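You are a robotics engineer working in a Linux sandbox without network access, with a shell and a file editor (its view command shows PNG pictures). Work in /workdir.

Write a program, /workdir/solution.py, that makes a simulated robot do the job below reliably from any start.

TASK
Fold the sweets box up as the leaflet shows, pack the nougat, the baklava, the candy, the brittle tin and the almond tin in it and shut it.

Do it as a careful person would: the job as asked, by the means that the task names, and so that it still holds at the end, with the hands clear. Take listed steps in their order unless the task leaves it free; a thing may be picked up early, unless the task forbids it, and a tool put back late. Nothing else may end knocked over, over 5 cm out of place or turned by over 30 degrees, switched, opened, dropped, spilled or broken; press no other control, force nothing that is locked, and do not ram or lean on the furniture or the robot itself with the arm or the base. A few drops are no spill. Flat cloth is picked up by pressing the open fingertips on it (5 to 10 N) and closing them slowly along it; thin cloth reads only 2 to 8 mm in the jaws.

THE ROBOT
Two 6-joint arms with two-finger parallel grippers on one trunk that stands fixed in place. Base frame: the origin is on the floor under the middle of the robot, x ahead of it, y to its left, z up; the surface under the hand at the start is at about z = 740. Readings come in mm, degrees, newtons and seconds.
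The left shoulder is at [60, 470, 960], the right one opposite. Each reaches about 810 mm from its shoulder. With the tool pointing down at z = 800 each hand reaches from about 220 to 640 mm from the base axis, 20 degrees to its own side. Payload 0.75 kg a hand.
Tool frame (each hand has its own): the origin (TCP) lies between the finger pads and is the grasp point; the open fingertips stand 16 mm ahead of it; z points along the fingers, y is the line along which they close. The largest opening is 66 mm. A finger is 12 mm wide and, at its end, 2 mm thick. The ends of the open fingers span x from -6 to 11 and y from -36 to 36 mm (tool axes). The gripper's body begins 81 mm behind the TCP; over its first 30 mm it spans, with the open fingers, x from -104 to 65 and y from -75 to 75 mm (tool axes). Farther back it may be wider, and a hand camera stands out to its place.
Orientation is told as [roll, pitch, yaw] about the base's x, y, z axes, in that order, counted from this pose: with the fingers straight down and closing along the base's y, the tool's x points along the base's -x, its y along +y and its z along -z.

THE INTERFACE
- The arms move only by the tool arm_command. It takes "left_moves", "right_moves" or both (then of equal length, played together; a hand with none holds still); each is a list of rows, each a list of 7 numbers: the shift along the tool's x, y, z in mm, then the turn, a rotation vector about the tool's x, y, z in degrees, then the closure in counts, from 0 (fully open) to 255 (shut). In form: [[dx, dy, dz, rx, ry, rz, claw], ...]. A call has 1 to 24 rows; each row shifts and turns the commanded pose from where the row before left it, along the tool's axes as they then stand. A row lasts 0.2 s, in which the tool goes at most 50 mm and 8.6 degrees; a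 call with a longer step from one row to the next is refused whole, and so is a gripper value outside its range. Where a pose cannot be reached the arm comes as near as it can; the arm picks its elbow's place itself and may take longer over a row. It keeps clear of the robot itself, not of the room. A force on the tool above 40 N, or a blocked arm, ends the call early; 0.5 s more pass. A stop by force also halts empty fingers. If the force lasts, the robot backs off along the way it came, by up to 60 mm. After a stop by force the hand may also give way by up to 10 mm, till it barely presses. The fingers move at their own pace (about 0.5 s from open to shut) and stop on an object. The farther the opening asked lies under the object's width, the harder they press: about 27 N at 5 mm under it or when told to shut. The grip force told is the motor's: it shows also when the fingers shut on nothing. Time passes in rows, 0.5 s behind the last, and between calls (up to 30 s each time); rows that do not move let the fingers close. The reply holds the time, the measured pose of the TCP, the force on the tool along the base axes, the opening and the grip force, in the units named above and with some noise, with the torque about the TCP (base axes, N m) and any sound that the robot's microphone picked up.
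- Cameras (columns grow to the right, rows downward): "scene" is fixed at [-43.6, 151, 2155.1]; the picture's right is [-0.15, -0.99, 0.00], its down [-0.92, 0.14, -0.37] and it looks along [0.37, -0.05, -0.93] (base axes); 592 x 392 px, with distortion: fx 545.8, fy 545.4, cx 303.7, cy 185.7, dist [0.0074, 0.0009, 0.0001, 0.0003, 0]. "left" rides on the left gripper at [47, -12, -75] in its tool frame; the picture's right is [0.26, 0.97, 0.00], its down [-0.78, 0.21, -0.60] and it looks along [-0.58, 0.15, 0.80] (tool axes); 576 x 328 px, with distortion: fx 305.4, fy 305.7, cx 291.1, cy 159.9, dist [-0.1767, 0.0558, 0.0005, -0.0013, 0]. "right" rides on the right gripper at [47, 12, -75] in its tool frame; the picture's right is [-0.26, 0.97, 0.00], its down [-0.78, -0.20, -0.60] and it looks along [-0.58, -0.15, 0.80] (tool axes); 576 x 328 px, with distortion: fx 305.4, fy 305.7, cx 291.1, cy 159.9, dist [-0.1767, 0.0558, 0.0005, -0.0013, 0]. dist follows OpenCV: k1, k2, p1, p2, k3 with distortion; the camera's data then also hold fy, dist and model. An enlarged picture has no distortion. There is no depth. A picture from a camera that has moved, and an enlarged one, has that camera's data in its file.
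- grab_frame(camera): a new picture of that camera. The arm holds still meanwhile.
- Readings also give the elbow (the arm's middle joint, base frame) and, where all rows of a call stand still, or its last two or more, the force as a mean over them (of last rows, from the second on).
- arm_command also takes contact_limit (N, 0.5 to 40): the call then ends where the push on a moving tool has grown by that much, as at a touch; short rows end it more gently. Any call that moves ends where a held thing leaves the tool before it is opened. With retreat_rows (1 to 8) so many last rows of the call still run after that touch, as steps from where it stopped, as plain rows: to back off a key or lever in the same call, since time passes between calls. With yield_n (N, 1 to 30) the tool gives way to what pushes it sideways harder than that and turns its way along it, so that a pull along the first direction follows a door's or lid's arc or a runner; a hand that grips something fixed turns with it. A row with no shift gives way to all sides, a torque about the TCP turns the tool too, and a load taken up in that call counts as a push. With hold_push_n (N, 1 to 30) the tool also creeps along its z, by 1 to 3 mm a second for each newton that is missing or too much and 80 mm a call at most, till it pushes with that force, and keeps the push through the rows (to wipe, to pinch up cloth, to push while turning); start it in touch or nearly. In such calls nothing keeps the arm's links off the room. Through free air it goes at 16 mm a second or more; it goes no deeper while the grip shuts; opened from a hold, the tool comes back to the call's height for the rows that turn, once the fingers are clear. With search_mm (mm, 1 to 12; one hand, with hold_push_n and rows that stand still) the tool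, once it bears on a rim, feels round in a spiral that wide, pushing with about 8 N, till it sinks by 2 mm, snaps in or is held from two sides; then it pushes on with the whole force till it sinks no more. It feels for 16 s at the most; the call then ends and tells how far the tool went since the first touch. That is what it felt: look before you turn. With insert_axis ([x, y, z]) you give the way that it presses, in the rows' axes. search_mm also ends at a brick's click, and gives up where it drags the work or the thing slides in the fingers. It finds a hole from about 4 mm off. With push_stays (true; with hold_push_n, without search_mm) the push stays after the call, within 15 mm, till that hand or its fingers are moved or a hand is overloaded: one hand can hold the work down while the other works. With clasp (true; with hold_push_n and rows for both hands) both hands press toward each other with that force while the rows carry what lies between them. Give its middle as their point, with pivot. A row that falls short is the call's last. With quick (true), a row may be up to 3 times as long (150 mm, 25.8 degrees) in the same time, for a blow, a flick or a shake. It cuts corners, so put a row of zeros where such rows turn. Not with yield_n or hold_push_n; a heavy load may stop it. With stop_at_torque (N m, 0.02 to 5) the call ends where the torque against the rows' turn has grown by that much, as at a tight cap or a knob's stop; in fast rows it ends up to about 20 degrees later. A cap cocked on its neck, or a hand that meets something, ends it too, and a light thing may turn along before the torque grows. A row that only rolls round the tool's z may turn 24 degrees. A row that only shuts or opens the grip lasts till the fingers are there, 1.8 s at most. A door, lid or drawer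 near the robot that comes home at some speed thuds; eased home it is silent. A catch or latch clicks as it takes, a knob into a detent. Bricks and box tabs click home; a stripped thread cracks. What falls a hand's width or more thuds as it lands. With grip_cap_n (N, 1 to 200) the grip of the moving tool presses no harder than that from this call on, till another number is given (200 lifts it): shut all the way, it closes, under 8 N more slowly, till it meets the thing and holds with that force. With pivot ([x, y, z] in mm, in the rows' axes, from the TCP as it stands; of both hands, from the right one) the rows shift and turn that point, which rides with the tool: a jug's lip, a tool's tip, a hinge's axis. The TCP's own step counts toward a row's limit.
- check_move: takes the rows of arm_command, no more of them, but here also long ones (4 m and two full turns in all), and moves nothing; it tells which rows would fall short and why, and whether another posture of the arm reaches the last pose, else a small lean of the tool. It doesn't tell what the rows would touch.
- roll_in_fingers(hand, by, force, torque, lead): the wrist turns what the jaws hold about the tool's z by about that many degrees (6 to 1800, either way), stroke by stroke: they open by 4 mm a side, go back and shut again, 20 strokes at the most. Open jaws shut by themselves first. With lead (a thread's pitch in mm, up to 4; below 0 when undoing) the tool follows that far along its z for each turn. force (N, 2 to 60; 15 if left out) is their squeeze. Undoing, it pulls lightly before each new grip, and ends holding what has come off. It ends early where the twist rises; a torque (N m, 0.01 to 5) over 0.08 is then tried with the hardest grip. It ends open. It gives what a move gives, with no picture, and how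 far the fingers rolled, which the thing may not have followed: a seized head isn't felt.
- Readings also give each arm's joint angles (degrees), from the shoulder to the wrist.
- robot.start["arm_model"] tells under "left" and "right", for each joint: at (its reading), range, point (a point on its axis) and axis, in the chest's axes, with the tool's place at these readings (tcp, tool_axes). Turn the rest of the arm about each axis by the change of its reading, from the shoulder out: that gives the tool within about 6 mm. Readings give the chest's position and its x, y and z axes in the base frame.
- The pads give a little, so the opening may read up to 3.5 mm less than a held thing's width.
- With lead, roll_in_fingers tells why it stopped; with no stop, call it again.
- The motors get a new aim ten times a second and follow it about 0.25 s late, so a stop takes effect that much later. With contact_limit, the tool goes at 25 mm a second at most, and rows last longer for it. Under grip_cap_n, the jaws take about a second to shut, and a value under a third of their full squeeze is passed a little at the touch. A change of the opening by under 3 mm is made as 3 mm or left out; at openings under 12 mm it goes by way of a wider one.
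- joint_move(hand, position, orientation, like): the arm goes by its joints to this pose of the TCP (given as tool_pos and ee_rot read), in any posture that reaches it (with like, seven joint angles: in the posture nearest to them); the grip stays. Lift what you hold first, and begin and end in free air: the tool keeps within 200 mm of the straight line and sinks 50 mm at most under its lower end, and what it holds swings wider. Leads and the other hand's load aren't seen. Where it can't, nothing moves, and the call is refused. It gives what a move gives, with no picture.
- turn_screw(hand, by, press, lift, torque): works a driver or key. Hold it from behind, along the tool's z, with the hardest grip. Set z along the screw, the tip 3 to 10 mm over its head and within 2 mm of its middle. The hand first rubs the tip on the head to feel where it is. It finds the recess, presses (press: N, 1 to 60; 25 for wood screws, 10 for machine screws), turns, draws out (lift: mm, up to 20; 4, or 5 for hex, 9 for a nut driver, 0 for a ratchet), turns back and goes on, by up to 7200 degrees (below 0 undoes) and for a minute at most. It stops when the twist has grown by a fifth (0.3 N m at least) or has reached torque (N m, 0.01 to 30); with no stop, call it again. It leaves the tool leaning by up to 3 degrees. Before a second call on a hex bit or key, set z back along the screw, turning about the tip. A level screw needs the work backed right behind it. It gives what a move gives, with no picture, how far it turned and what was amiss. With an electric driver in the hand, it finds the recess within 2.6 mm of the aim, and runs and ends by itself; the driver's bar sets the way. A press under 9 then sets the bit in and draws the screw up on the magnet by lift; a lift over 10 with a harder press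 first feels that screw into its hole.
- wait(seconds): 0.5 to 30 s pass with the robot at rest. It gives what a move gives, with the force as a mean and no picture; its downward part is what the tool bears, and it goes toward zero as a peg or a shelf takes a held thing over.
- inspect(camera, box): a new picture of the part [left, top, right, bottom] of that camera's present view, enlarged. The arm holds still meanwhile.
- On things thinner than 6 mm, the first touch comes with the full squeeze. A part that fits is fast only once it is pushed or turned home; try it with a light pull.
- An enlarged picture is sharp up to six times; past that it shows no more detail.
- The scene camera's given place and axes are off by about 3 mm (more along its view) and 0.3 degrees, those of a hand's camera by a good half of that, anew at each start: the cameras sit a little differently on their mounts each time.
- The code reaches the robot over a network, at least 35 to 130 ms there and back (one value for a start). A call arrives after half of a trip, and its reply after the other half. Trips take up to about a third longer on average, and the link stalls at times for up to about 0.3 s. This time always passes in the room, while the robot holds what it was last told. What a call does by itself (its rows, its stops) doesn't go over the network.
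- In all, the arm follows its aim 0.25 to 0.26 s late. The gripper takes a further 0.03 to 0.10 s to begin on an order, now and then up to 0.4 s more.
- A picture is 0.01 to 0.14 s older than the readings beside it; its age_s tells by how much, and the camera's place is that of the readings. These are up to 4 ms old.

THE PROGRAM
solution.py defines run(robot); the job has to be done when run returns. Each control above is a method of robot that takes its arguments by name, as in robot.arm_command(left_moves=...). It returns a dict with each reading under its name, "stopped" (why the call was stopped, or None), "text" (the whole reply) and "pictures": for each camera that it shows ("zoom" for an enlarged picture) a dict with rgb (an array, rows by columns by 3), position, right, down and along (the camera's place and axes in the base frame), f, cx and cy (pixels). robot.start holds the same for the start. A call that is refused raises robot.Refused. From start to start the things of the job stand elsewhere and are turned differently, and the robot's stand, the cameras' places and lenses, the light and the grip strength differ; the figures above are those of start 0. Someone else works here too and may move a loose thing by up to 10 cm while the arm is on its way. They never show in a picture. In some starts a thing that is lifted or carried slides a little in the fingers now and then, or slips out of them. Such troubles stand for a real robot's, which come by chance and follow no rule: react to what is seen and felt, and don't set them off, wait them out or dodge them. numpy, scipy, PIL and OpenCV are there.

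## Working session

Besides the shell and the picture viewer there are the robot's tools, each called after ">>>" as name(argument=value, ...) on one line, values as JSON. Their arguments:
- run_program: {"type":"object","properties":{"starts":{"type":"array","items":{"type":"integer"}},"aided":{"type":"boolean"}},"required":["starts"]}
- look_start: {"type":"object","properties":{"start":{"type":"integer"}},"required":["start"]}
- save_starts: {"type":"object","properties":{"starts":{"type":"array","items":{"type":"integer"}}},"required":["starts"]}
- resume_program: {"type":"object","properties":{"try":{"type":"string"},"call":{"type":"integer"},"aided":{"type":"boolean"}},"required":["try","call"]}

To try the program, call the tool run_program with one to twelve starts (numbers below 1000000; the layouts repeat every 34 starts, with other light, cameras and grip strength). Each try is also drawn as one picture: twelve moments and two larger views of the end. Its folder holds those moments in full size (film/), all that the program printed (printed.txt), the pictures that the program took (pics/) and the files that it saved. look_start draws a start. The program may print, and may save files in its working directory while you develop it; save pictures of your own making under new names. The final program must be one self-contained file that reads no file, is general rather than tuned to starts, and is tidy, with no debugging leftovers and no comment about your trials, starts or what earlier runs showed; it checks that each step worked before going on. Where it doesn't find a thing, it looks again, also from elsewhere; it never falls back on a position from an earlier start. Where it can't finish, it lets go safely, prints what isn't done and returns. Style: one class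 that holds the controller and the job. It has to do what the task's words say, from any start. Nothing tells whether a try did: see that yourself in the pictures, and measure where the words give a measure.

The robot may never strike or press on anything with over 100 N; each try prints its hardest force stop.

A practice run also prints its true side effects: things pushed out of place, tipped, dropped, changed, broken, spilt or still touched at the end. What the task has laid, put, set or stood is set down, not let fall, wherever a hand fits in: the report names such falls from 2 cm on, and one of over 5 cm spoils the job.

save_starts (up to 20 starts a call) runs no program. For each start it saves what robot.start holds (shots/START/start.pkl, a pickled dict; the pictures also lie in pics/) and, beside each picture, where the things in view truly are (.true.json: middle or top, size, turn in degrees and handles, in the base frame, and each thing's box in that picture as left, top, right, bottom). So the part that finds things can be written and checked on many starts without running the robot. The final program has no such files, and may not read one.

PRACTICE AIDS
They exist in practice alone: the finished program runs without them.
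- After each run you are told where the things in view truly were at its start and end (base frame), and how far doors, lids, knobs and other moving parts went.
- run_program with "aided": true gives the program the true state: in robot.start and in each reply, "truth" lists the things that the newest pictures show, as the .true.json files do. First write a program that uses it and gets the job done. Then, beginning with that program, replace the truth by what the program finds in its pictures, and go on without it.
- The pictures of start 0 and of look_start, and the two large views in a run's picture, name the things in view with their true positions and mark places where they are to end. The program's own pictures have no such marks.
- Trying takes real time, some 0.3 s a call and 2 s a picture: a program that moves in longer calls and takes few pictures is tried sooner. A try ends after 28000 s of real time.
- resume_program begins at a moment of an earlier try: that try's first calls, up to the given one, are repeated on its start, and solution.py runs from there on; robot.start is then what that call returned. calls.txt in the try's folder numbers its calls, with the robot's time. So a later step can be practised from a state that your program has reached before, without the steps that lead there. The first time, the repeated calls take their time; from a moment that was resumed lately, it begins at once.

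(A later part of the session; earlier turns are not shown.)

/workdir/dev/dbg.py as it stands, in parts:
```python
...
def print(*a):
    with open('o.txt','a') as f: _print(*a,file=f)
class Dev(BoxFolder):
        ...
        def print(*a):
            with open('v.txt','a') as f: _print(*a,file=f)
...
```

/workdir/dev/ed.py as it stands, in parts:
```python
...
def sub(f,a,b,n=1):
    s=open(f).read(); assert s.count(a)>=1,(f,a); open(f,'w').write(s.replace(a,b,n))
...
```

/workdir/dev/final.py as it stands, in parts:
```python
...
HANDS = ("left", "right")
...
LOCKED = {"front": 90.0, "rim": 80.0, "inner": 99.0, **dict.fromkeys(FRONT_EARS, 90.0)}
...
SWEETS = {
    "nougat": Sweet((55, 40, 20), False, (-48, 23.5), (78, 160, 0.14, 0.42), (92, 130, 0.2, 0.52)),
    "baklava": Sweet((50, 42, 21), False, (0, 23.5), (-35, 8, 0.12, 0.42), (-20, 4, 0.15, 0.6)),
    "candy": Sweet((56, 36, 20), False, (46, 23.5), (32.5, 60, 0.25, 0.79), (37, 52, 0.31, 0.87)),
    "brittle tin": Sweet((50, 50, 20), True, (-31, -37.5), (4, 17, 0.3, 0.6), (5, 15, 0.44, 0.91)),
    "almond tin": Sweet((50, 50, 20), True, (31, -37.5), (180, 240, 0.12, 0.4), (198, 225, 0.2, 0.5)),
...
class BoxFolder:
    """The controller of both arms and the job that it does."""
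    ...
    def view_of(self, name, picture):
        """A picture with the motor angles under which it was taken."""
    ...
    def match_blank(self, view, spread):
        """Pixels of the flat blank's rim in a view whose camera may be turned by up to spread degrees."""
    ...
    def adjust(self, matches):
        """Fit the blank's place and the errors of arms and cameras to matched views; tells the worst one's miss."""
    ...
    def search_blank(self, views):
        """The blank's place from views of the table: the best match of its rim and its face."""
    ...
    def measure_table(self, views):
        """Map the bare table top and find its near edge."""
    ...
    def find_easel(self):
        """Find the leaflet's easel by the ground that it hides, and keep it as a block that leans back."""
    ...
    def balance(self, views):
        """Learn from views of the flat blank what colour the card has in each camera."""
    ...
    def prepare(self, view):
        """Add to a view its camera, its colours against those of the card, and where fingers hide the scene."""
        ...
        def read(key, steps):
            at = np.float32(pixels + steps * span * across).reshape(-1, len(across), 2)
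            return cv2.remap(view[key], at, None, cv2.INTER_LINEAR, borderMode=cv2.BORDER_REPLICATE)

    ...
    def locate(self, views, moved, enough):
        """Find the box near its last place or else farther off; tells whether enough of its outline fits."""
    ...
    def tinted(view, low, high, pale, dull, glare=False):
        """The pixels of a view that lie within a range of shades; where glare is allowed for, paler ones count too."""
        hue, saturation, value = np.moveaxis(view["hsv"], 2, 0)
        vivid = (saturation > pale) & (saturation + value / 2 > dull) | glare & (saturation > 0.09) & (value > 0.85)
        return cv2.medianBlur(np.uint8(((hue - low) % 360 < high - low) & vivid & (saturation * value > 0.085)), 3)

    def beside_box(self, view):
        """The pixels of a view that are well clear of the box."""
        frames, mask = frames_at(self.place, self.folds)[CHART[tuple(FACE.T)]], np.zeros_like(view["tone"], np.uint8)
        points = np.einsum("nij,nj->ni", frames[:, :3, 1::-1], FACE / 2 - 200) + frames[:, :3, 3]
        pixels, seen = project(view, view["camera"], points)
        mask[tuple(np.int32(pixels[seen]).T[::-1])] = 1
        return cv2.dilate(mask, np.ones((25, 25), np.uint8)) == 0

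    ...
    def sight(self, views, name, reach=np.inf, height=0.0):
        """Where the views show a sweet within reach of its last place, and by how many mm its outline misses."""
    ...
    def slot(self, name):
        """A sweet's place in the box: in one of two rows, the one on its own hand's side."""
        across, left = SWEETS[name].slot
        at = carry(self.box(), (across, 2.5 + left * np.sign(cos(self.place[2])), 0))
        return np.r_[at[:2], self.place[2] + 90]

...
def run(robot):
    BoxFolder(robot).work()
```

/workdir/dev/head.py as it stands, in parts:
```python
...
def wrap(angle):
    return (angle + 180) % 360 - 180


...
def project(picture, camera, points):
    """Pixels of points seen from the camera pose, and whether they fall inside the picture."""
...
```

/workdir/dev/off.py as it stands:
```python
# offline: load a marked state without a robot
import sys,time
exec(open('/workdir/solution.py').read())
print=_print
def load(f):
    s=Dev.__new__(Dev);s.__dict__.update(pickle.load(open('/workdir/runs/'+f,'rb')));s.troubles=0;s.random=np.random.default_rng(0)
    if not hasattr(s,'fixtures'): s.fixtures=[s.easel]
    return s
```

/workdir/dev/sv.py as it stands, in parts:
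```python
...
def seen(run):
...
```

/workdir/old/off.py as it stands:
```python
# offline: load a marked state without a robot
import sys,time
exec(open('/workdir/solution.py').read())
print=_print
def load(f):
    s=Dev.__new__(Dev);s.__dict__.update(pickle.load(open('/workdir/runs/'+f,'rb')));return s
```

View /workdir/runs/071_start29/film.png

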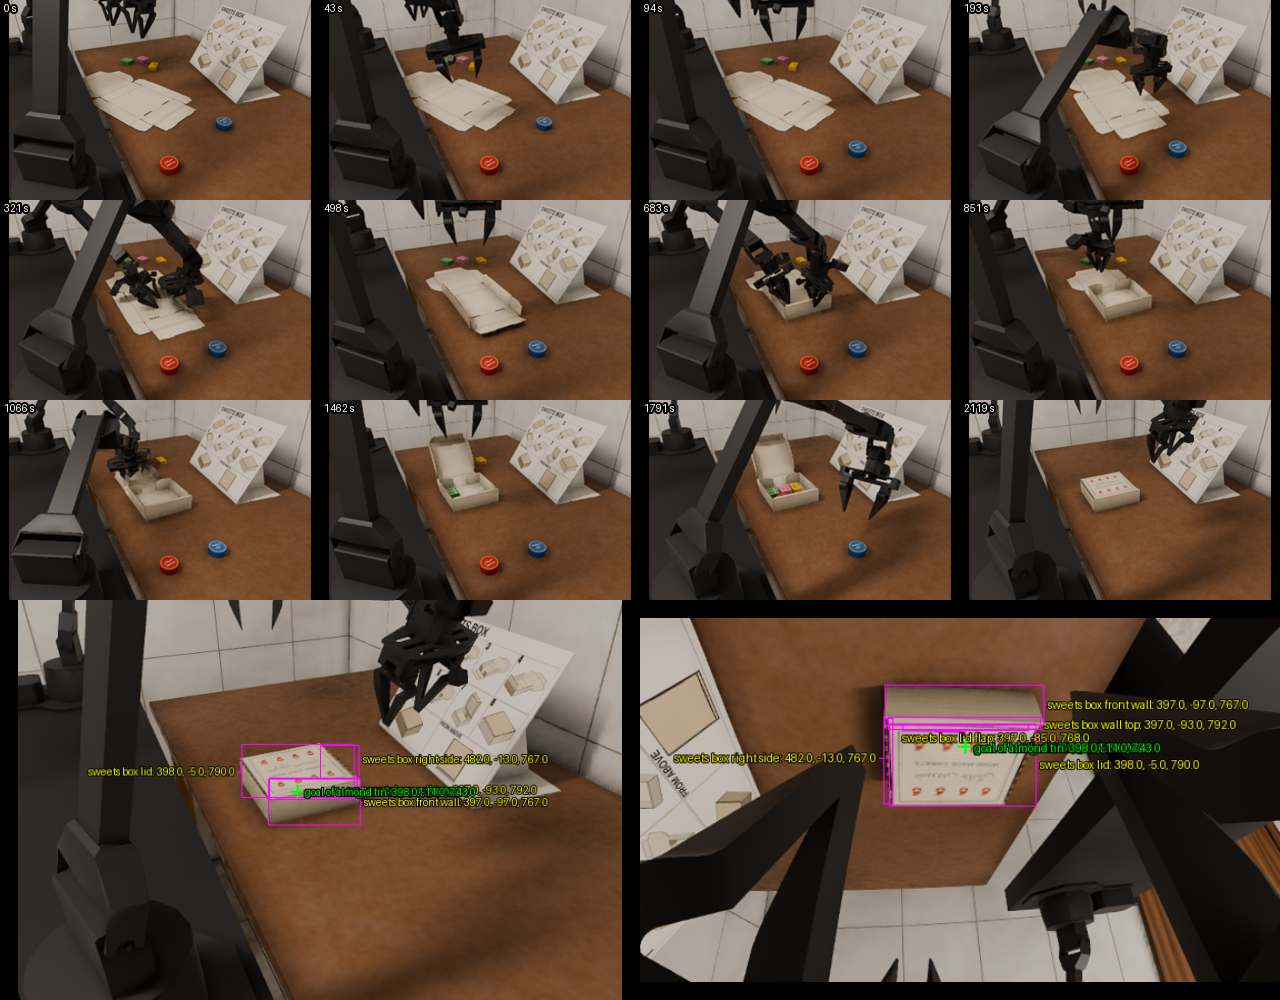

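```bash
cd /workdir; python3 - <<'E'
import cv2,numpy as np
d='runs/071_start29/pics/'
f=['928_right','936_right','939_right','949_right','973_zoom','979_right']
ims=[cv2.resize(cv2.imread(d+p+'.png'),(640,365)) for p in f]
cv2.imwrite('/tmp/m.png',np.vstack([np.hstack(ims[i:i+2]) for i in range(0,6,2)]))
E
```

```text
(no output)
```

View /tmp/m.png

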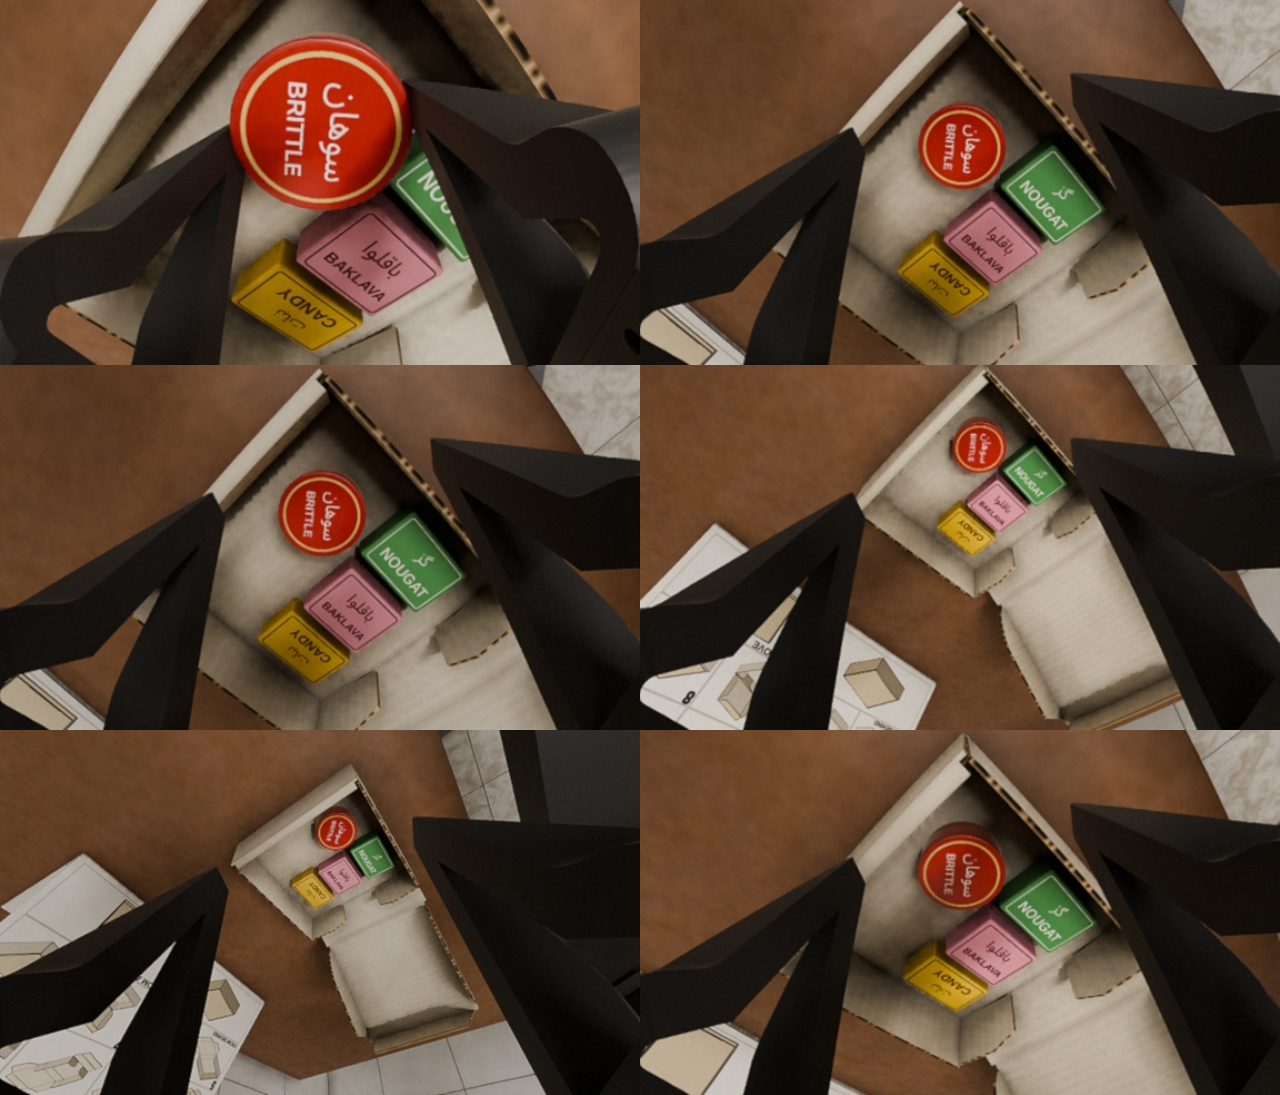

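>>> save_starts(starts=[24,25,26,27,28,29,30,31,32,33])

```text
shots/24: start.pkl, pics/000_scene.true.json, pics/000_right.true.json, pics/000_left.true.json
shots/25: start.pkl, pics/000_scene.true.json, pics/000_right.true.json, pics/000_left.true.json
shots/26: start.pkl, pics/000_scene.true.json, pics/000_right.true.json, pics/000_left.true.json
shots/27: start.pkl, pics/000_scene.true.json, pics/000_right.true.json, pics/000_left.true.json
shots/28: start.pkl, pics/000_scene.true.json, pics/000_right.true.json, pics/000_left.true.json
shots/29: start.pkl, pics/000_scene.true.json, pics/000_right.true.json, pics/000_left.true.json
shots/30: start.pkl, pics/000_scene.true.json, pics/000_right.true.json, pics/000_left.true.json
shots/31: start.pkl, pics/000_scene.true.json, pics/000_right.true.json, pics/000_left.true.json
shots/32: start.pkl, pics/000_scene.true.json, pics/000_right.true.json, pics/000_left.true.json
shots/33: start.pkl, pics/000_scene.true.json, pics/000_right.true.json, pics/000_left.true.json
```

```bash
cd /workdir; cat runs/071_start29/pics/936_right.json | head -c 900; echo; cat runs/071_start29/pics/973_zoom.json | head -c 900; echo; ls dev
```

```text
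{"position": [307.5, -67.1, 944.4], "right": [-0.6646, 0.7407, -0.0983], "down": [0.6589, 0.643, 0.3904], "along": [0.3524, 0.1947, -0.9154], "f": 305.4, "cx": 291.1, "cy": 159.9, "fy": 305.7, "dist": [-0.1767, 0.0558, 0.0005, -0.0013, 0], "model": "radial", "age_s": 0.038}
{"position": [288.0, -198.1, 1093.1], "right": [-0.7802, 0.6252, 0.018], "down": [0.4688, 0.5653, 0.6788], "along": [0.4142, 0.538, -0.7342], "f": 266.5, "cx": 283.8, "cy": 162.9, "age_s": 0.033}
base.py
cal.pkl
cal2.py
ctl.py
dbg.py
e.py
e1.py
ed.py
fin.py
final.py
final_v1.py
fit1.py
fit2.py
fit3.py
head.py
hm.py
job.py
kin.py
lg.py
main.py
mock.py
mont.py
off.py
oor.py
pin.py
pin2.py
piv.py
rect.py
rect2.py
see.py
st.py
stops.py
sv.py
sweets.py
t1.py
t10.py
t11.py
t2.py
t3.py
t4.py
t5.py
t6.py
t7.py
t8.py
t9.py
tc.py
top.py
top2.py
tq.py
tq2.py
tq3.py
tr.py
vt.py
```

```bash
cd /workdir; cat > dev/recon.py <<'E'
# offline: rebuild the calibration of a try from its pictures
import sys,os,glob,json,pickle,types
exec(open(os.environ.get('SRC','/workdir/dev/final.py')).read())
np.set_printoptions(precision=1,suppress=True,linewidth=200)
def pics(run): return sorted((os.path.basename(p)[:-4] for p in glob.glob(f'/workdir/runs/{run}/pics/*.png')),key=lambda p:int(p.split('_')[0]))
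def getview(s,run,p,name=None):
    d=json.load(open(f'/workdir/runs/{run}/pics/{p}.json'));d['rgb']=cv2.imread(f'/workdir/runs/{run}/pics/{p}.png')[...,::-1].copy()
    return s.view_of(name or p.split('_')[1],d)
def recon(run):
    st=run.split('start')[1];start=pickle.load(open(f'/workdir/shots/{st}/start.pkl','rb'))
    s=BoxFolder(types.SimpleNamespace(start=start));f=f'/workdir/runs/{run}/recon.pkl'
    if os.path.exists(f): s.__dict__.update(pickle.load(open(f,'rb')));return s
    P=pics(run);last=[i for i,p in enumerate(P[:24]) if 'scene' in p][3]
    views=[getview(s,run,p) for p in P[:last+1]];s.place=s.search_blank(views[:4]);matches=[]
    for v in views[3:]:
        m=s.match_blank(v,0 if v['name']=='scene' else 6 if sum(m[0]['name']==v['name'] for m in matches)<2 else 2)
        if m: matches.append(m);miss=s.adjust(matches)
    s.measure_table(views);s.find_easel();s.balance(views);views=[s.prepare(v) for v in views]
    for n in reversed(SWEETS):
        for v in views:
            pl,ms=s.sight([v],n)
            if ms<2.1: s.sweets[n]=pl;break
    print(run,'miss',miss,s.place,s.sweets)
    pickle.dump({k:getattr(s,k) for k in('errors','white','bare','near_edge','fixtures','place','sweets')},open(f,'wb'));return s
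def four(s,run,first):
    P=[p for p in pics(run) if 'zoom' in p and int(p.split('_')[0])>=first][:4]
    return [s.prepare(getview(s,run,p,h)) for p,h in zip(P,HANDS*2)]
TRAY={**LOCKED,'front':90.,('side',1):90.,('side',-1):90.,('back ear',1):85.,('back ear',-1):85.,('wing',1):90.,('wing',-1):90.,'flap':80.,'back':44.,'lid':12.}
if __name__=='__main__':
    recon(sys.argv[1])
E
nproc; for s in 24 25 26 27 28 29 30 31 32 33; do OMP_NUM_THREADS=1 python3 dev/recon.py 071_start$s & done; wait
```

```text
2
071_start28 miss 0.2991546571095762 [489.7 -54.4  21.6] {'almond tin': array([ 576.7, -313.7,   19.5]), 'brittle tin': array([ 377.3, -341.5,    1.2]), 'candy': array([458.6, 351.9, 152.8]), 'baklava': array([647.2, 206.7,  70.3]), 'nougat': array([544.5, 406.8,  59.6])}
071_start29 miss 0.29322065724042334 [354.9 -29.2  23.8] {'almond tin': array([ 532.1, -284.9,   -0.7]), 'brittle tin': array([ 301.7, -372.9,  -10.7]), 'candy': array([512.8, 229.7,  51.1]), 'baklava': array([497.3, 330.1, 103.8]), 'nougat': array([419.9, 344.5, 102.1])}
071_start32 miss 0.2973693345089373 [ 391.8 -143.    25.6] {'almond tin': array([ 564. , -409.6,   -0.8]), 'brittle tin': array([ 384.2, -413.9,   -7.5]), 'candy': array([667.4, 220.8,  26.3]), 'baklava': array([330.3, 317.8,  35. ]), 'nougat': array([439.7, 374.6,  63.5])}
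071_start25 miss 0.3055670904760902 [479.1 -37.9   9.2] {'almond tin': array([ 624.1, -267.2,   62.2]), 'brittle tin': array([ 444.2, -462.5,   -7.7]), 'candy': array([327.5, 398.3,  56.1]), 'baklava': array([583.7, 459.6, 124.8]), 'nougat': array([541.3, 358. ,  30.9])}
071_start26 miss 0.38944066300767793 [428.5 -30.2  11.4] {'almond tin': array([ 493.1, -404. ,   33.4]), 'brittle tin': array([ 526.4, -315. ,   13.2]), 'candy': array([410.3, 385.3, -22.9]), 'baklava': array([538.6, 510.2, 129.1]), 'nougat': array([557.2, 253.9, 149.4])}
071_start33 miss 0.2845151194346855 [323.7 -13.2  12.3] {'almond tin': array([ 311.1, -401. ,    9.1]), 'brittle tin': array([ 639.1, -212.2,    5.9]), 'candy': array([289.6, 412.5, 112.4]), 'baklava': array([403.6, 421.3,  48.3]), 'nougat': array([366.8, 606.5,  86. ])}
071_start27 miss 0.33262945085676965 [347.6  21.5 -15.6] {'almond tin': array([ 522.3, -386.5,   -6.5]), 'brittle tin': array([ 391.3, -388. ,    3.5]), 'candy': array([471.1, 423.1, -16.5]), 'baklava': array([601.7, 242.9,  78. ]), 'nougat': array([368.9, 423.7,  70.2])}
071_start30 miss 0.29813922691970834 [468.1 -93.7  20. ] {'almond tin': array([ 586.9, -413.9,   85.5]), 'brittle tin': array([ 401.9, -434.7,   -1.6]), 'candy': array([499.7, 314.4, 128.5]), 'baklava': array([533. , 463.6,  77.5]), 'nougat': array([390.5, 321. ,  59.6])}
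071_start31 miss 0.4087723921570031 [394.6 -19.   22.9] {'almond tin': array([ 497.8, -274.9,   14.7]), 'brittle tin': array([ 411.7, -453.2,   -3.8]), 'candy': array([465.4, 583.7, 132.4]), 'baklava': array([500.8, 235.2, 147.7]), 'nougat': array([476.4, 394.8, 155.8])}
071_start24 miss 0.333504386880699 [433.9 -27.1 160.6] {'almond tin': array([ 463.8, -439.9,  -34.6]), 'brittle tin': array([ 591.7, -415.4,   12.2]), 'candy': array([436.7, 501.3,  14.4]), 'baklava': array([394.6, 278.2,  98.9]), 'nougat': array([599.5, 293.2,  63. ])}
```

```bash
cd /workdir; cat > /tmp/a.py <<'E'
__name__='x'
exec(open('/workdir/dev/recon.py').read())
run='071_start29';s=recon(run)
s.place=np.array([396,-10,0.]);s.folds.update(TRAY)
print(s.locate(four(s,run,905),['back'],.3),s.place,{k:round(v) for k,v in s.folds.items()})
for n in list(SWEETS)[:4]: s.sweets[n]=s.slot(n)
print(s.sweets)
rows=[]
for p in('936_right','939_right','949_right','979_right','1062_right'):
    v=s.prepare(getview(s,run,p));n='brittle tin'
    print(p,s.sight([v],n,150),s.sight([v],n))
    px=project(v,v['camera'],np.r_[s.sweets[n][:2],763])[0].astype(int)
    h=v['hsv'][px[1]-30:px[1]+30,px[0]-30:px[0]+30].reshape(-1,3);h=h[h[:,1]>.6];h[:,0]=wrap(h[:,0]);print((np.percentile(h,(5,25,50,75,95),axis=0).T*[[1],[100],[100]]))
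    a=s.tinted(v,*SWEETS[n].shades,s.beside_box(v));b=s.tinted(v,*SWEETS[n].mark)
    rows.append(np.hstack([v['rgb'][...,::-1],np.dstack([a,a,b])*255]))
cv2.imwrite('/tmp/m.png',np.vstack(rows[:4]));print(s.white)
E
python3 /tmp/a.py
```

```text
True [389.8  -6.7   0.2] {'floor': 0, 'front': 89, 'rim': 80, 'inner': 99, 'back': 46, 'lid': 2, 'flap': 85, ('side', 1): 86, ('front ear', 1): 90, ('back ear', 1): 87, ('wing', 1): 91, ('side', -1): 87, ('front ear', -1): 90, ('back ear', -1): 86, ('wing', -1): 88}
{'almond tin': array([ 532.1, -284.9,   -0.7]), 'brittle tin': array([358.9, -41.8,  90.2]), 'candy': array([435.8,  19.4,  90.2]), 'baklava': array([389.8,  19.3,  90.2]), 'nougat': array([341.8,  19.2,  90.2])}
936_right (array([369.1, -32.3, 236.4]), np.float64(8.402467109479954)) (array([369.1, -32.3, 236.4]), np.float64(8.402467109479954))
[[ 6.9  8.1  9.4 10.5 20.9]
 [65.4 87.4 97.8 99.  99.3]
 [73.7 81.  85.4 88.6 94.5]]
939_right (array([ 369. ,  -32.6, -223.7]), np.float64(8.191732669449319)) (array([ 369. ,  -32.6, -223.7]), np.float64(8.191732669449319))
[[ 6.7  7.9  9.2 10.5 21.3]
 [64.7 87.3 97.8 98.9 99.3]
 [68.9 76.4 80.7 83.6 89.7]]
949_right (array([368. , -32.3,  85.4]), np.float64(7.717786216332198)) (array([368. , -32.3,  85.4]), np.float64(7.717786216332198))
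[[  7.9   9.8  11.7  15.5  20. ]
 [ 62.6  69.8  81.4  95.7  98.9]
 [ 50.1  80.4  89.   94.9 107.3]]
979_right (array([360.2, -37.7,  18.1]), np.float64(0.8738172708648575)) (array([360.2, -37.7,  18.1]), np.float64(0.8738172708648575))
[[ 8.3  9.7 10.6 12.9 25.5]
 [63.5 79.7 88.4 95.5 98.6]
 [55.  62.9 68.9 75.  88.6]]
1062_right (array([359.9, -39.1,  31.3]), np.float64(0.3974243261899299)) (array([359.9, -39.1,  31.3]), np.float64(0.3974243261899299))
[[ 6.3  7.8  9.3 10.4 21.5]
 [64.8 86.5 97.5 98.8 99.2]
 [64.3 71.5 76.1 80.1 85.2]]
{'scene': array([201., 186., 175.]), 'right': array([193., 183., 169.]), 'left': array([184., 172., 157.])}
```

View /tmp/m.png

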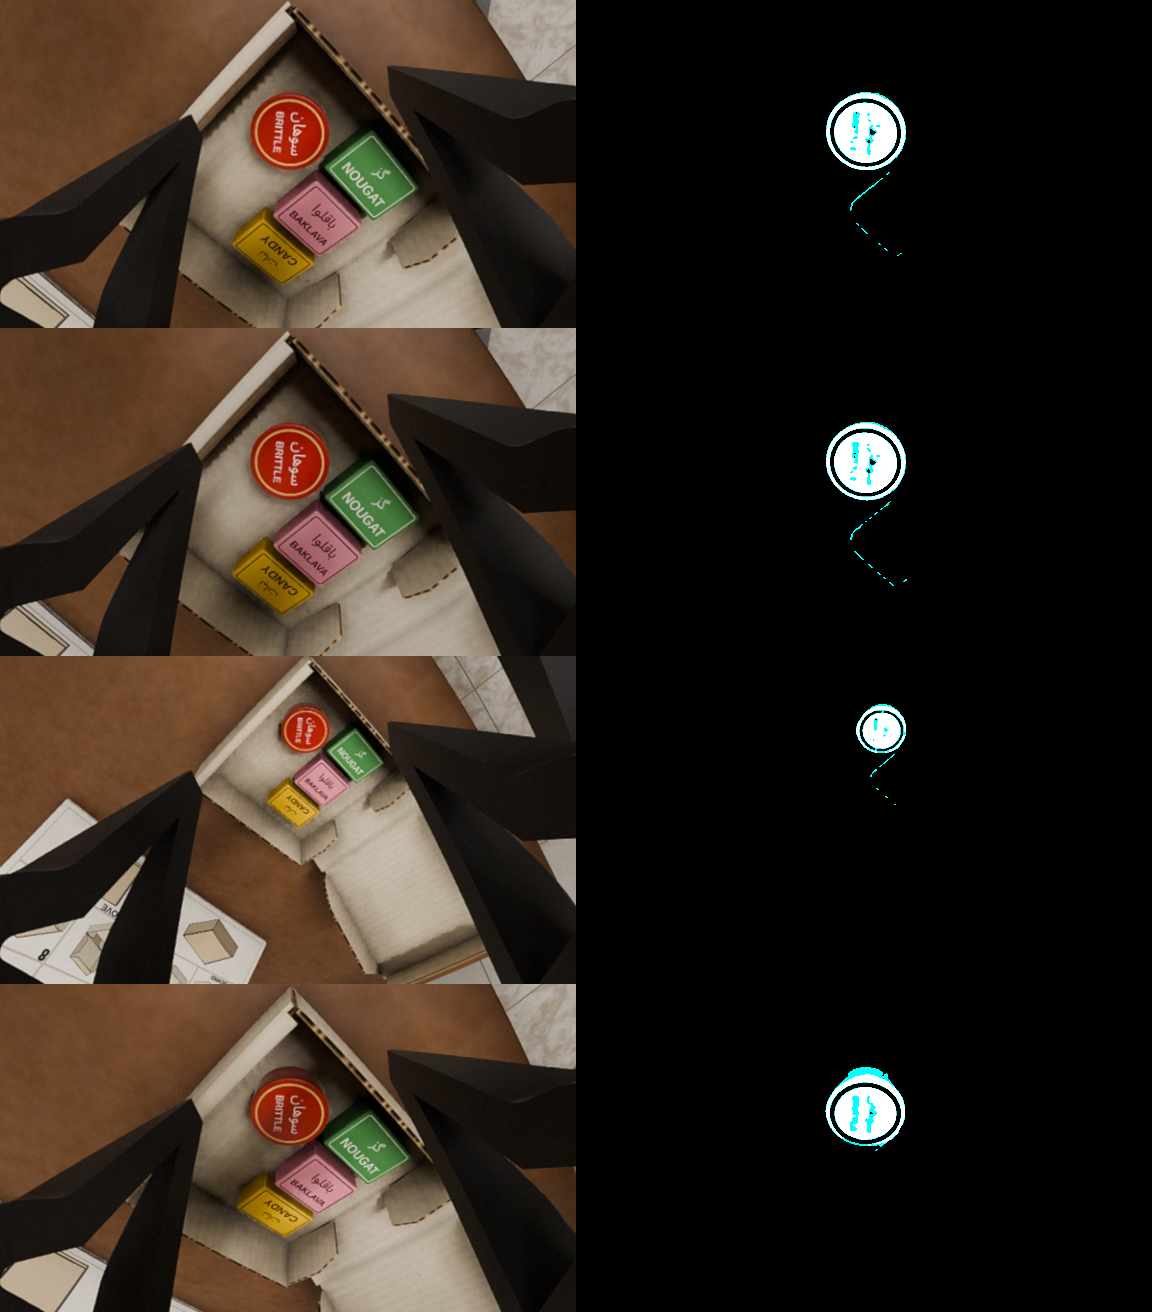

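```bash
cd /workdir; cat dev/t11.py; cat dev/t10.py | head -40; ls runs/*/seen.pkl | wc -l; du -ch runs/*/seen.pkl | tail -1; ls runs/*/seen.pkl | cut -d/ -f2 | tr '\n' ' '; grep -n "def patch" -A18 dev/sweets.py
```

```text
exec(open('/workdir/dev/off.py').read())
run,a,b=sys.argv[1],int(sys.argv[2]),int(sys.argv[3]);s=load(run+'/end.pkl');L=pickle.load(open(f'/workdir/runs/{run}/log.pkl','rb'))
f=lambda v:' '.join('%.1f'%x for x in v)
for i in range(a,b+1):
    c,k,r,goal,place,folds=L[i-1]
    if 'left_tool_pos' not in r or c in('grab_frame','inspect'): continue
    s.reply=r;s.place=place;o=f"{i} {c[:4]} {[x[0] for x in k if 'moves' in x]}";h=s.front_hand()
    M=inverse(s.box())@s.pose(h);o+=f" [{f(M[:3,3])}] z[{f(M[:3,2])}] x[{f(M[:3,0])}] F[{f(s.box()[:3,:3].T@r[h+'_contact_force'])}] w{r[h+'_gripper_width']:.0f}"
    T={t['name']:t for t in r.get('truth') or []}
    print(o,*[f"{n}={T['sweets box '+n]['now']}" for n in('front wall','wall top','inner wall','back wall','lid') if 'sweets box '+n in T])
import pickle,glob,sys
for run in sorted(glob.glob('/workdir/runs/06[015]_*')):
    L=pickle.load(open(f'{run}/log.pkl','rb'));seq=[];last=None;on=False
    for i,(c,k,r,goal,place,folds) in enumerate(L):
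        on|='click' in str(r.get('heard')) or '065' in run
        T={t['name']:t for t in r.get('truth') or []};v=T.get('sweets box wall top',{}).get('now')
        if on and v is not None and (last is None or abs(v-last)>1.2): seq.append(f'{i+1-len(L)}:{v:.0f}');last=v
        if v is not None: fin=v
    print(run[14:],fin,' '.join(seq[-14:]))
88
3.1G	total
049_start0 049_start11 049_start14 050_start0 050_start14 050_start18 050_start21 050_start3 050_start7 051_start0 052_start0 053_start0 053_start11 053_start14 053_start18 053_start7 054_start0 054_start14 054_start18 054_start7 055_start0 056_start1 056_start14 056_start15 056_start18 056_start19 056_start3 056_start4 056_start5 056_start6 057_start18 058_start3 059_start10 059_start11 059_start12 059_start13 059_start35 059_start36 059_start40 059_start7 059_start8 059_start9 060_start16 060_start17 060_start20 060_start21 060_start22 060_start45 060_start48 060_start49 060_start52 060_start53 061_start23 061_start68 061_start69 061_start70 061_start71 061_start72 061_start73 061_start74 061_start82 061_start85 061_start86 061_start89 065_start71 066_start71 067_start71 068_start105 068_start106 068_start107 068_start109 068_start110 068_start111 068_start112 068_start114 068_start115 068_start117 069_start112 070_start136 070_start137 070_start138 070_start142 070_start146 070_start150 070_start152 070_start154 070_start155 070_start157 19:    def patch(self, view, name, spot, shadow):
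20-        """How far a sweet's patch round a spot reaches in all directions, and the pixels to the mm there.
21-
22-        What has less than a share (shadow) of the patch's brightness is only lit by the sweet, and is left out."""
23-        size = view["f"] / ((spot - view["camera"][:3, 3]) @ view["camera"][:3, 2])
24-        mask, light = self.tinted(view, *SWEETS[name].shades, self.beside_box(view)), view["hsv"][..., 2]
25-        if mask.any():
26-            mask &= light > shadow * np.percentile(light[mask > 0], 60)
27-        found = np.argwhere(mask)[:, ::-1]
28-        found = found[np.linalg.norm(found - project(view, view["camera"], spot)[0], axis=1) < 58 * size]
29-        if size < 0 or len(found) < 400 * size ** 2:
30-            return None
31-        labels = cv2.connectedComponents(cv2.dilate(mask, None, iterations=int(2 * size)))[1][found[:, 1], found[:, 0]]
32-        return view, (found[labels == np.bincount(labels).argmax()] @ COMPASS).max(0), size
33-
34-    def sight(self, views, name, reach=np.inf, height=0.0):
35-        """Where the views show a sweet within reach of its last place, and by how many mm its outline misses."""
36-        votes, sweet = 0, SWEETS[name]
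37-        for view in views:
```

```bash
cd /workdir; cat > dev/t12.py <<'E'
import sys,glob,pickle
src=open('/workdir/dev/final_v1.py').read()
old="        found = np.argwhere(mask)[:, ::-1]\n"
def variant(k,th,d):
    g={};exec(src.replace(old,f"        solid = np.uint8(cv2.blur(np.float32(mask), (int({k} * abs(size)) + 3,) * 2) > {th})\n        mask &= cv2.dilate(solid, None, iterations=int({d} * abs(size)) + 1)\n"+old) if k else src,g);return g
G=[variant(0,0,0),variant(4,.45,2.5),variant(5,.4,2)];globals().update({k:v for k,v in G[0].items() if k[0]!='_'})
out=[]
for run in sorted(glob.glob('/workdir/runs/0[67]*/seen.pkl')+glob.glob('/workdir/runs/059*/seen.pkl'))[int(sys.argv[1])::2]:
    end=pickle.load(open(run.replace('seen','end'),'rb'));f=open(run,'rb')
    while 1:
        try: r=pickle.load(f)
        except EOFError: break
        if r['kind']!='sweet': continue
        res=[];view=None
        for g in G:
            s=g['BoxFolder'].__new__(g['BoxFolder']);s.__dict__.update(end);s.__dict__.update({k:r[k] for k in('errors','mount','white','sweets','place','folds')})
            if view is None: view=dict(r['views'][0]);view['rgb']=cv2.imdecode(view['rgb'],1);view=s.prepare(view)
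            res.append(s.sight([view],r['name'],40 if r['height'] else 140,r['height']))
        out.append((run.split('/')[3],r['call'],r['name'],r['height'],r['true'].get(r['name']),res))
pickle.dump(out,open(f'/tmp/t12_{sys.argv[1]}.pkl','wb'))
E
grep -n "seen_sweet" dev/*.py | head; time (for i in 0 1; do OMP_NUM_THREADS=1 python3 dev/t12.py $i & done; wait)
```

```text
dev/dbg.py:58:    def seen_sweet(s,view,name,place,miss,height=0):
dev/mock.py:27:    def seen_sweet(s,*a): pass
dev/sweets.py:113:            self.seen_sweet(view, name, place, miss)  #dev
dev/sweets.py:190:        self.seen_sweet(view, name, place, miss, height)  #dev
real	2m13.697s
user	4m14.307s
sys	0m3.596s
```

```bash
cd /workdir; cat > /tmp/b.py <<'E'
import pickle,numpy as np
np.set_printoptions(precision=2,suppress=True,linewidth=200)
o=sum((pickle.load(open(f'/tmp/t12_{i}.pkl','rb')) for i in(0,1)),[]);print(len(o))
for n in('nougat','baklava','candy','brittle tin','almond tin'):
    for held in(0,1):
        m=np.array([[min(99,r[1]) for r in x[5]] for x in o if x[2]==n and bool(x[3])==held])
        print(n,held,len(m),'median',np.median(m,0),'p95',np.percentile(m,95,axis=0),'>2.1',(m>2.1).sum(0),'>3',(m>3).sum(0))
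for x in o:
    r=x[5]
    if all(a[0] is None for a in r): continue
    if any(a[0] is None for a in r) or max(np.linalg.norm((a[0]-r[0][0])[:2]) for a in r)>1.2 or max(abs(a[1]-r[0][1]) for a in r)>.8: print(x[:4],x[4] and x[4]['centre'],*[f"{a[0] if a[0] is None else a[0][:2].round(1)} {a[1]:.1f} |" for a in r])
E
python3 /tmp/b.py
```

```text
1639
nougat 0 261 median [0.89 0.89 0.89] p95 [1.15 1.15 1.15] >2.1 [3 3 3] >3 [2 2 2]
nougat 1 71 median [0.98 0.98 0.98] p95 [1.38 1.5  1.5 ] >2.1 [0 0 0] >3 [0 0 0]
baklava 0 260 median [0.81 0.81 0.81] p95 [1.03 1.03 1.03] >2.1 [0 0 0] >3 [0 0 0]
baklava 1 71 median [0.93 0.93 0.93] p95 [1.4 1.4 1.4] >2.1 [0 0 0] >3 [0 0 0]
candy 0 289 median [0.51 0.51 0.51] p95 [1.29 1.29 1.29] >2.1 [10 10 10] >3 [4 4 4]
candy 1 67 median [0.86 0.82 0.82] p95 [1.48 1.46 1.46] >2.1 [1 1 1] >3 [1 1 1]
brittle tin 0 257 median [0.51 0.51 0.51] p95 [1.2  1.1  1.06] >2.1 [7 3 2] >3 [7 2 2]
brittle tin 1 70 median [0.92 1.03 1.04] p95 [3.81 1.39 1.38] >2.1 [5 0 0] >3 [4 0 0]
almond tin 0 230 median [0.5 0.5 0.5] p95 [0.65 0.65 0.65] >2.1 [0 0 0] >3 [0 0 0]
almond tin 1 63 median [1.17 1.17 1.17] p95 [1.58 1.58 1.58] >2.1 [0 0 0] >3 [0 0 0]
('060_start48', 896, 'brittle tin', np.float64(29.0)) [419.0, -33.0, 779.0] [414.9 -31. ] 1.3 | [416.7 -31.3] 1.4 | [416.7 -31.3] 1.3 |
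('061_start82', 859, 'brittle tin', np.float64(29.0)) [421.0, -36.0, 778.0] [417.  -34.1] 1.5 | [418.7 -34.8] 1.2 | [418.7 -34.8] 1.2 |
('061_start86', 983, 'brittle tin', np.float64(29.0)) [425.0, -31.0, 778.0] [426.2 -29.9] 0.9 | [427.6 -30.2] 1.4 | [427.6 -30.2] 1.4 |
('065_start71', 825, 'brittle tin', np.float64(29.0)) [365.0, -46.0, 777.0] [366.7 -39. ] 2.8 | [364.  -41.7] 1.1 | [364.  -41.7] 1.1 |
('068_start106', 79, 'nougat', np.float64(26.0)) [454.0, 355.0, 775.0] [448.8 352.2] 1.2 | [450.9 351.3] 1.0 | [450.9 351.3] 1.0 |
('068_start111', 967, 'brittle tin', 0) [357.0, -43.0, 753.0] [368.9 -35.5] 8.5 | [359.3 -42.2] 0.5 | [359.3 -42.2] 0.5 |
('070_start136', 54, 'baklava', np.float64(26.0)) [454.0, 350.0, 777.0] [450.4 352.3] 0.8 | [451.7 351.8] 0.8 | [451.7 351.8] 0.8 |
('070_start138', 85, 'nougat', np.float64(26.0)) [325.0, 377.0, 775.0] [321.9 377.7] 1.0 | [323.3 377.2] 0.8 | [323.3 377.2] 0.8 |
('070_start146', 1166, 'brittle tin', 0) [364.0, -43.0, 753.0] [368.8 -40.3] 7.2 | [361.7 -45.3] 1.1 | [361.1 -46.5] 0.5 |
('070_start155', 1006, 'brittle tin', np.float64(29.0)) [419.0, -39.0, 780.0] [419.5 -32. ] 4.6 | [421.7 -37.6] 1.2 | [421.7 -37.6] 1.2 |
('059_start36', 948, 'brittle tin', np.float64(29.0)) [359.0, -42.0, 778.0] [361.5 -38.2] 5.6 | [357.1 -41.8] 0.7 | [357.1 -41.8] 0.7 |
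('060_start49', 969, 'brittle tin', np.float64(29.0)) [421.0, -32.0, 776.0] [420.9 -26.6] 5.0 | [420.9 -32. ] 1.6 | [420.9 -32. ] 1.6 |
('060_start49', 1064, 'brittle tin', 0) [420.0, -31.0, 753.0] [412.  -25.1] 9.7 | [422.2 -28.1] 2.5 | [423.2 -31.2] 0.6 |
('060_start53', 944, 'brittle tin', np.float64(29.0)) [421.0, -33.0, 779.0] [421.8 -31.7] 1.6 | [423.9 -32.7] 1.2 | [423.9 -32.7] 1.2 |
('061_start70', 943, 'brittle tin', np.float64(29.0)) [363.0, -44.0, 776.0] [361.5 -41.7] 2.1 | [359.5 -42.9] 0.8 | [359.5 -42.9] 0.8 |
('061_start72', 51, 'nougat', np.float64(26.0)) [452.0, 353.0, 776.0] [448.2 351.3] 1.1 | [450.  350.7] 0.8 | [450.  350.7] 0.8 |
('061_start89', 951, 'brittle tin', np.float64(29.0)) [358.0, -44.0, 779.0] [360.9 -43.3] 1.1 | [360.2 -44.4] 1.0 | [360.2 -44.4] 1.0 |
('069_start112', 1074, 'brittle tin', np.float64(29.0)) [367.0, -44.0, 775.0] [366.6 -44.4] 1.7 | [364.9 -45.8] 1.2 | [364.9 -45.8] 1.2 |
('069_start112', 1166, 'brittle tin', 0) [368.0, -42.0, 753.0] [373.  -32.4] 9.9 | [366.5 -44.6] 0.6 | [366.5 -44.6] 0.6 |
('070_start137', 881, 'brittle tin', np.float64(29.0)) [360.0, -45.0, 777.0] [358.2 -43.2] 1.4 | [357.6 -44.5] 0.9 | [357.6 -44.5] 0.9 |
('070_start142', 861, 'brittle tin', 0) [359.0, -47.0, 753.0] [368.7 -38.6] 9.1 | [359.  -46.6] 0.6 | [359.  -46.6] 0.6 |
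('070_start150', 1015, 'brittle tin', np.float64(29.0)) [424.0, -34.0, 780.0] [420.1 -25.1] 5.8 | [420.6 -30.5] 1.9 | [420.6 -30.5] 1.9 |
```

```bash
cd /workdir; cat >> /tmp/b.py <<'E'
print()
for x in o:
    a=x[5][2]
    if a[1]>2.1: print(x[:4],x[4] and (x[4]['centre'],x[4]['tilt']),a)
E
python3 /tmp/b.py | tail -18; cat dev/ed.py
```

```text
('070_start150', 1015, 'brittle tin', np.float64(29.0)) [424.0, -34.0, 780.0] [420.1 -25.1] 5.8 | [420.6 -30.5] 1.9 | [420.6 -30.5] 1.9 |

('060_start16', 828, 'nougat', 0.0) ([476.0, 321.0, 750.0], 0) (None, inf)
('061_start82', 38, 'brittle tin', 0.0) ([361.0, -345.0, 750.0], 0) (None, inf)
('068_start111', 824, 'nougat', 0.0) ([323.0, 331.0, 750.0], 0) (array([351.51, 364.67,  44.92]), np.float64(3.0235994375903172))
('060_start49', 976, 'brittle tin', 0) ([420.0, -31.0, 753.0], 0) (array([411.96, -24.39,  77.47]), np.float64(9.93649986277391))
('068_start112', 985, 'candy', 0.0) ([402.0, 24.0, 774.0], 1) (array([412.91,  25.08,  74.14]), np.float64(4.8376977126441245))
('068_start112', 1020, 'candy', 0) ([408.0, 45.0, 771.0], 90) (array([401.95,  38.33,   1.96]), np.float64(2.6005850973960865))
('068_start112', 1023, 'candy', 0) ([408.0, 45.0, 771.0], 90) (array([412.32,  35.36,   0.32]), np.float64(2.7169566104957825))
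('068_start112', 1026, 'candy', 0.0) ([408.0, 45.0, 771.0], 90) (array([403.95,  31.38,  87.45]), np.float64(2.268446485244147))
('068_start112', 1040, 'candy', 0) ([408.0, 45.0, 771.0], 90) (array([415.89,  34.23,  -0.01]), np.float64(2.284369975410275))
('068_start112', 1043, 'candy', 0.0) ([408.0, 45.0, 771.0], 90) (array([407.29,  29.45,  93.35]), np.float64(2.18727422547327))
('068_start112', 1057, 'candy', np.float64(29.0)) ([435.0, 25.0, 795.0], 89) (array([452.95,  28.81,  91.15]), np.float64(7.601416848863991))
('068_start112', 1118, 'candy', 0) ([430.0, 41.0, 771.0], 90) (array([430.64,  33.69, 133.44]), np.float64(2.198795840071807))
('068_start112', 1121, 'candy', 0) ([430.0, 41.0, 771.0], 90) (array([423.04,  33.59, 137.57]), np.float64(3.3817236881263577))
('068_start112', 1124, 'candy', 0.0) ([430.0, 41.0, 771.0], 90) (array([438.22,  53.93,  94.17]), np.float64(4.458827829051636))
('068_start115', 915, 'candy', 0.0) ([596.0, 339.0, 750.0], 0) (None, inf)
('070_start150', 758, 'nougat', 0.0) ([516.0, 312.0, 750.0], 0) (array([534.53, 325.71, 118.51]), np.float64(2.257817330184885))
import re
def sub(f,a,b,n=1):
    s=open(f).read(); assert s.count(a)>=1,(f,a); open(f,'w').write(s.replace(a,b,n))
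def between(f,a,b,new):
    s=open(f).read(); i=s.index(a); j=s.index(b,i); open(f,'w').write(s[:i]+new+s[j:])
```

```bash
cd /workdir; python3 - <<'E'
exec(open('dev/ed.py').read())
sub('dev/sweets.py','''        What has less than a share (shadow) of the patch's brightness is only lit by the sweet, and is left out."""
        size = view["f"] / ((spot - view["camera"][:3, 3]) @ view["camera"][:3, 2])
''','''        What has less than a share (shadow) of the patch's brightness is only lit by the sweet, and is left out; so are
        thin fringes, which arise where other colours meet."""
        size = view["f"] / ((spot - view["camera"][:3, 3]) @ view["camera"][:3, 2])
        if not 0 < size < 12:
            return None
''')
sub('dev/sweets.py','''        found = np.argwhere(mask)[:, ::-1]
''','''        solid = np.uint8(cv2.blur(np.float32(mask), (int(5 * size) + 3,) * 2) > 0.4)
        found = np.argwhere(mask & cv2.dilate(solid, None, iterations=int(2 * size) + 1))[:, ::-1]
''')
sub('dev/sweets.py','if size < 0 or len(found)','if len(found)')
E
python3 dev/fin.py
cat > /tmp/c.py <<'E'
import pickle
exec(open('/workdir/dev/final.py').read())
run='/workdir/runs/060_start49/seen.pkl'
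end=pickle.load(open(run.replace('seen','end'),'rb'));f=open(run,'rb')
while 1:
    r=pickle.load(f)
    if r['kind']=='sweet' and r['call']==976: break
s=BoxFolder.__new__(BoxFolder);s.__dict__.update(end);s.__dict__.update({k:r[k] for k in('errors','mount','white','sweets','place','folds')})
v=dict(r['views'][0]);v['rgb']=cv2.imdecode(v['rgb'],1);v=s.prepare(v);n=r['name'];print(s.sight([v],n,140))
a=s.tinted(v,*SWEETS[n].shades,s.beside_box(v));b=s.tinted(v,*SWEETS[n].mark);c=s.tinted(v,*SWEETS['baklava'].mark)
cv2.imwrite('/tmp/m.png',np.hstack([v['rgb'][...,::-1],np.dstack([c,a,b])*255]))
E
python3 /tmp/c.py
```

```text
unused in search_blank {'total'}
missing set() 2052 lines
['print("Trouble:", trouble)', 'print("Trouble:", trouble)', 'print(f"Stopped, because {trouble}. Not done: {\', \'.join(what for what, _ in steps[i:])}.")', 'print("The box is folded, packed and shut.")']
(array([411.96166216, -24.38520115,  77.46875975]), np.float64(9.93649986277391))
```

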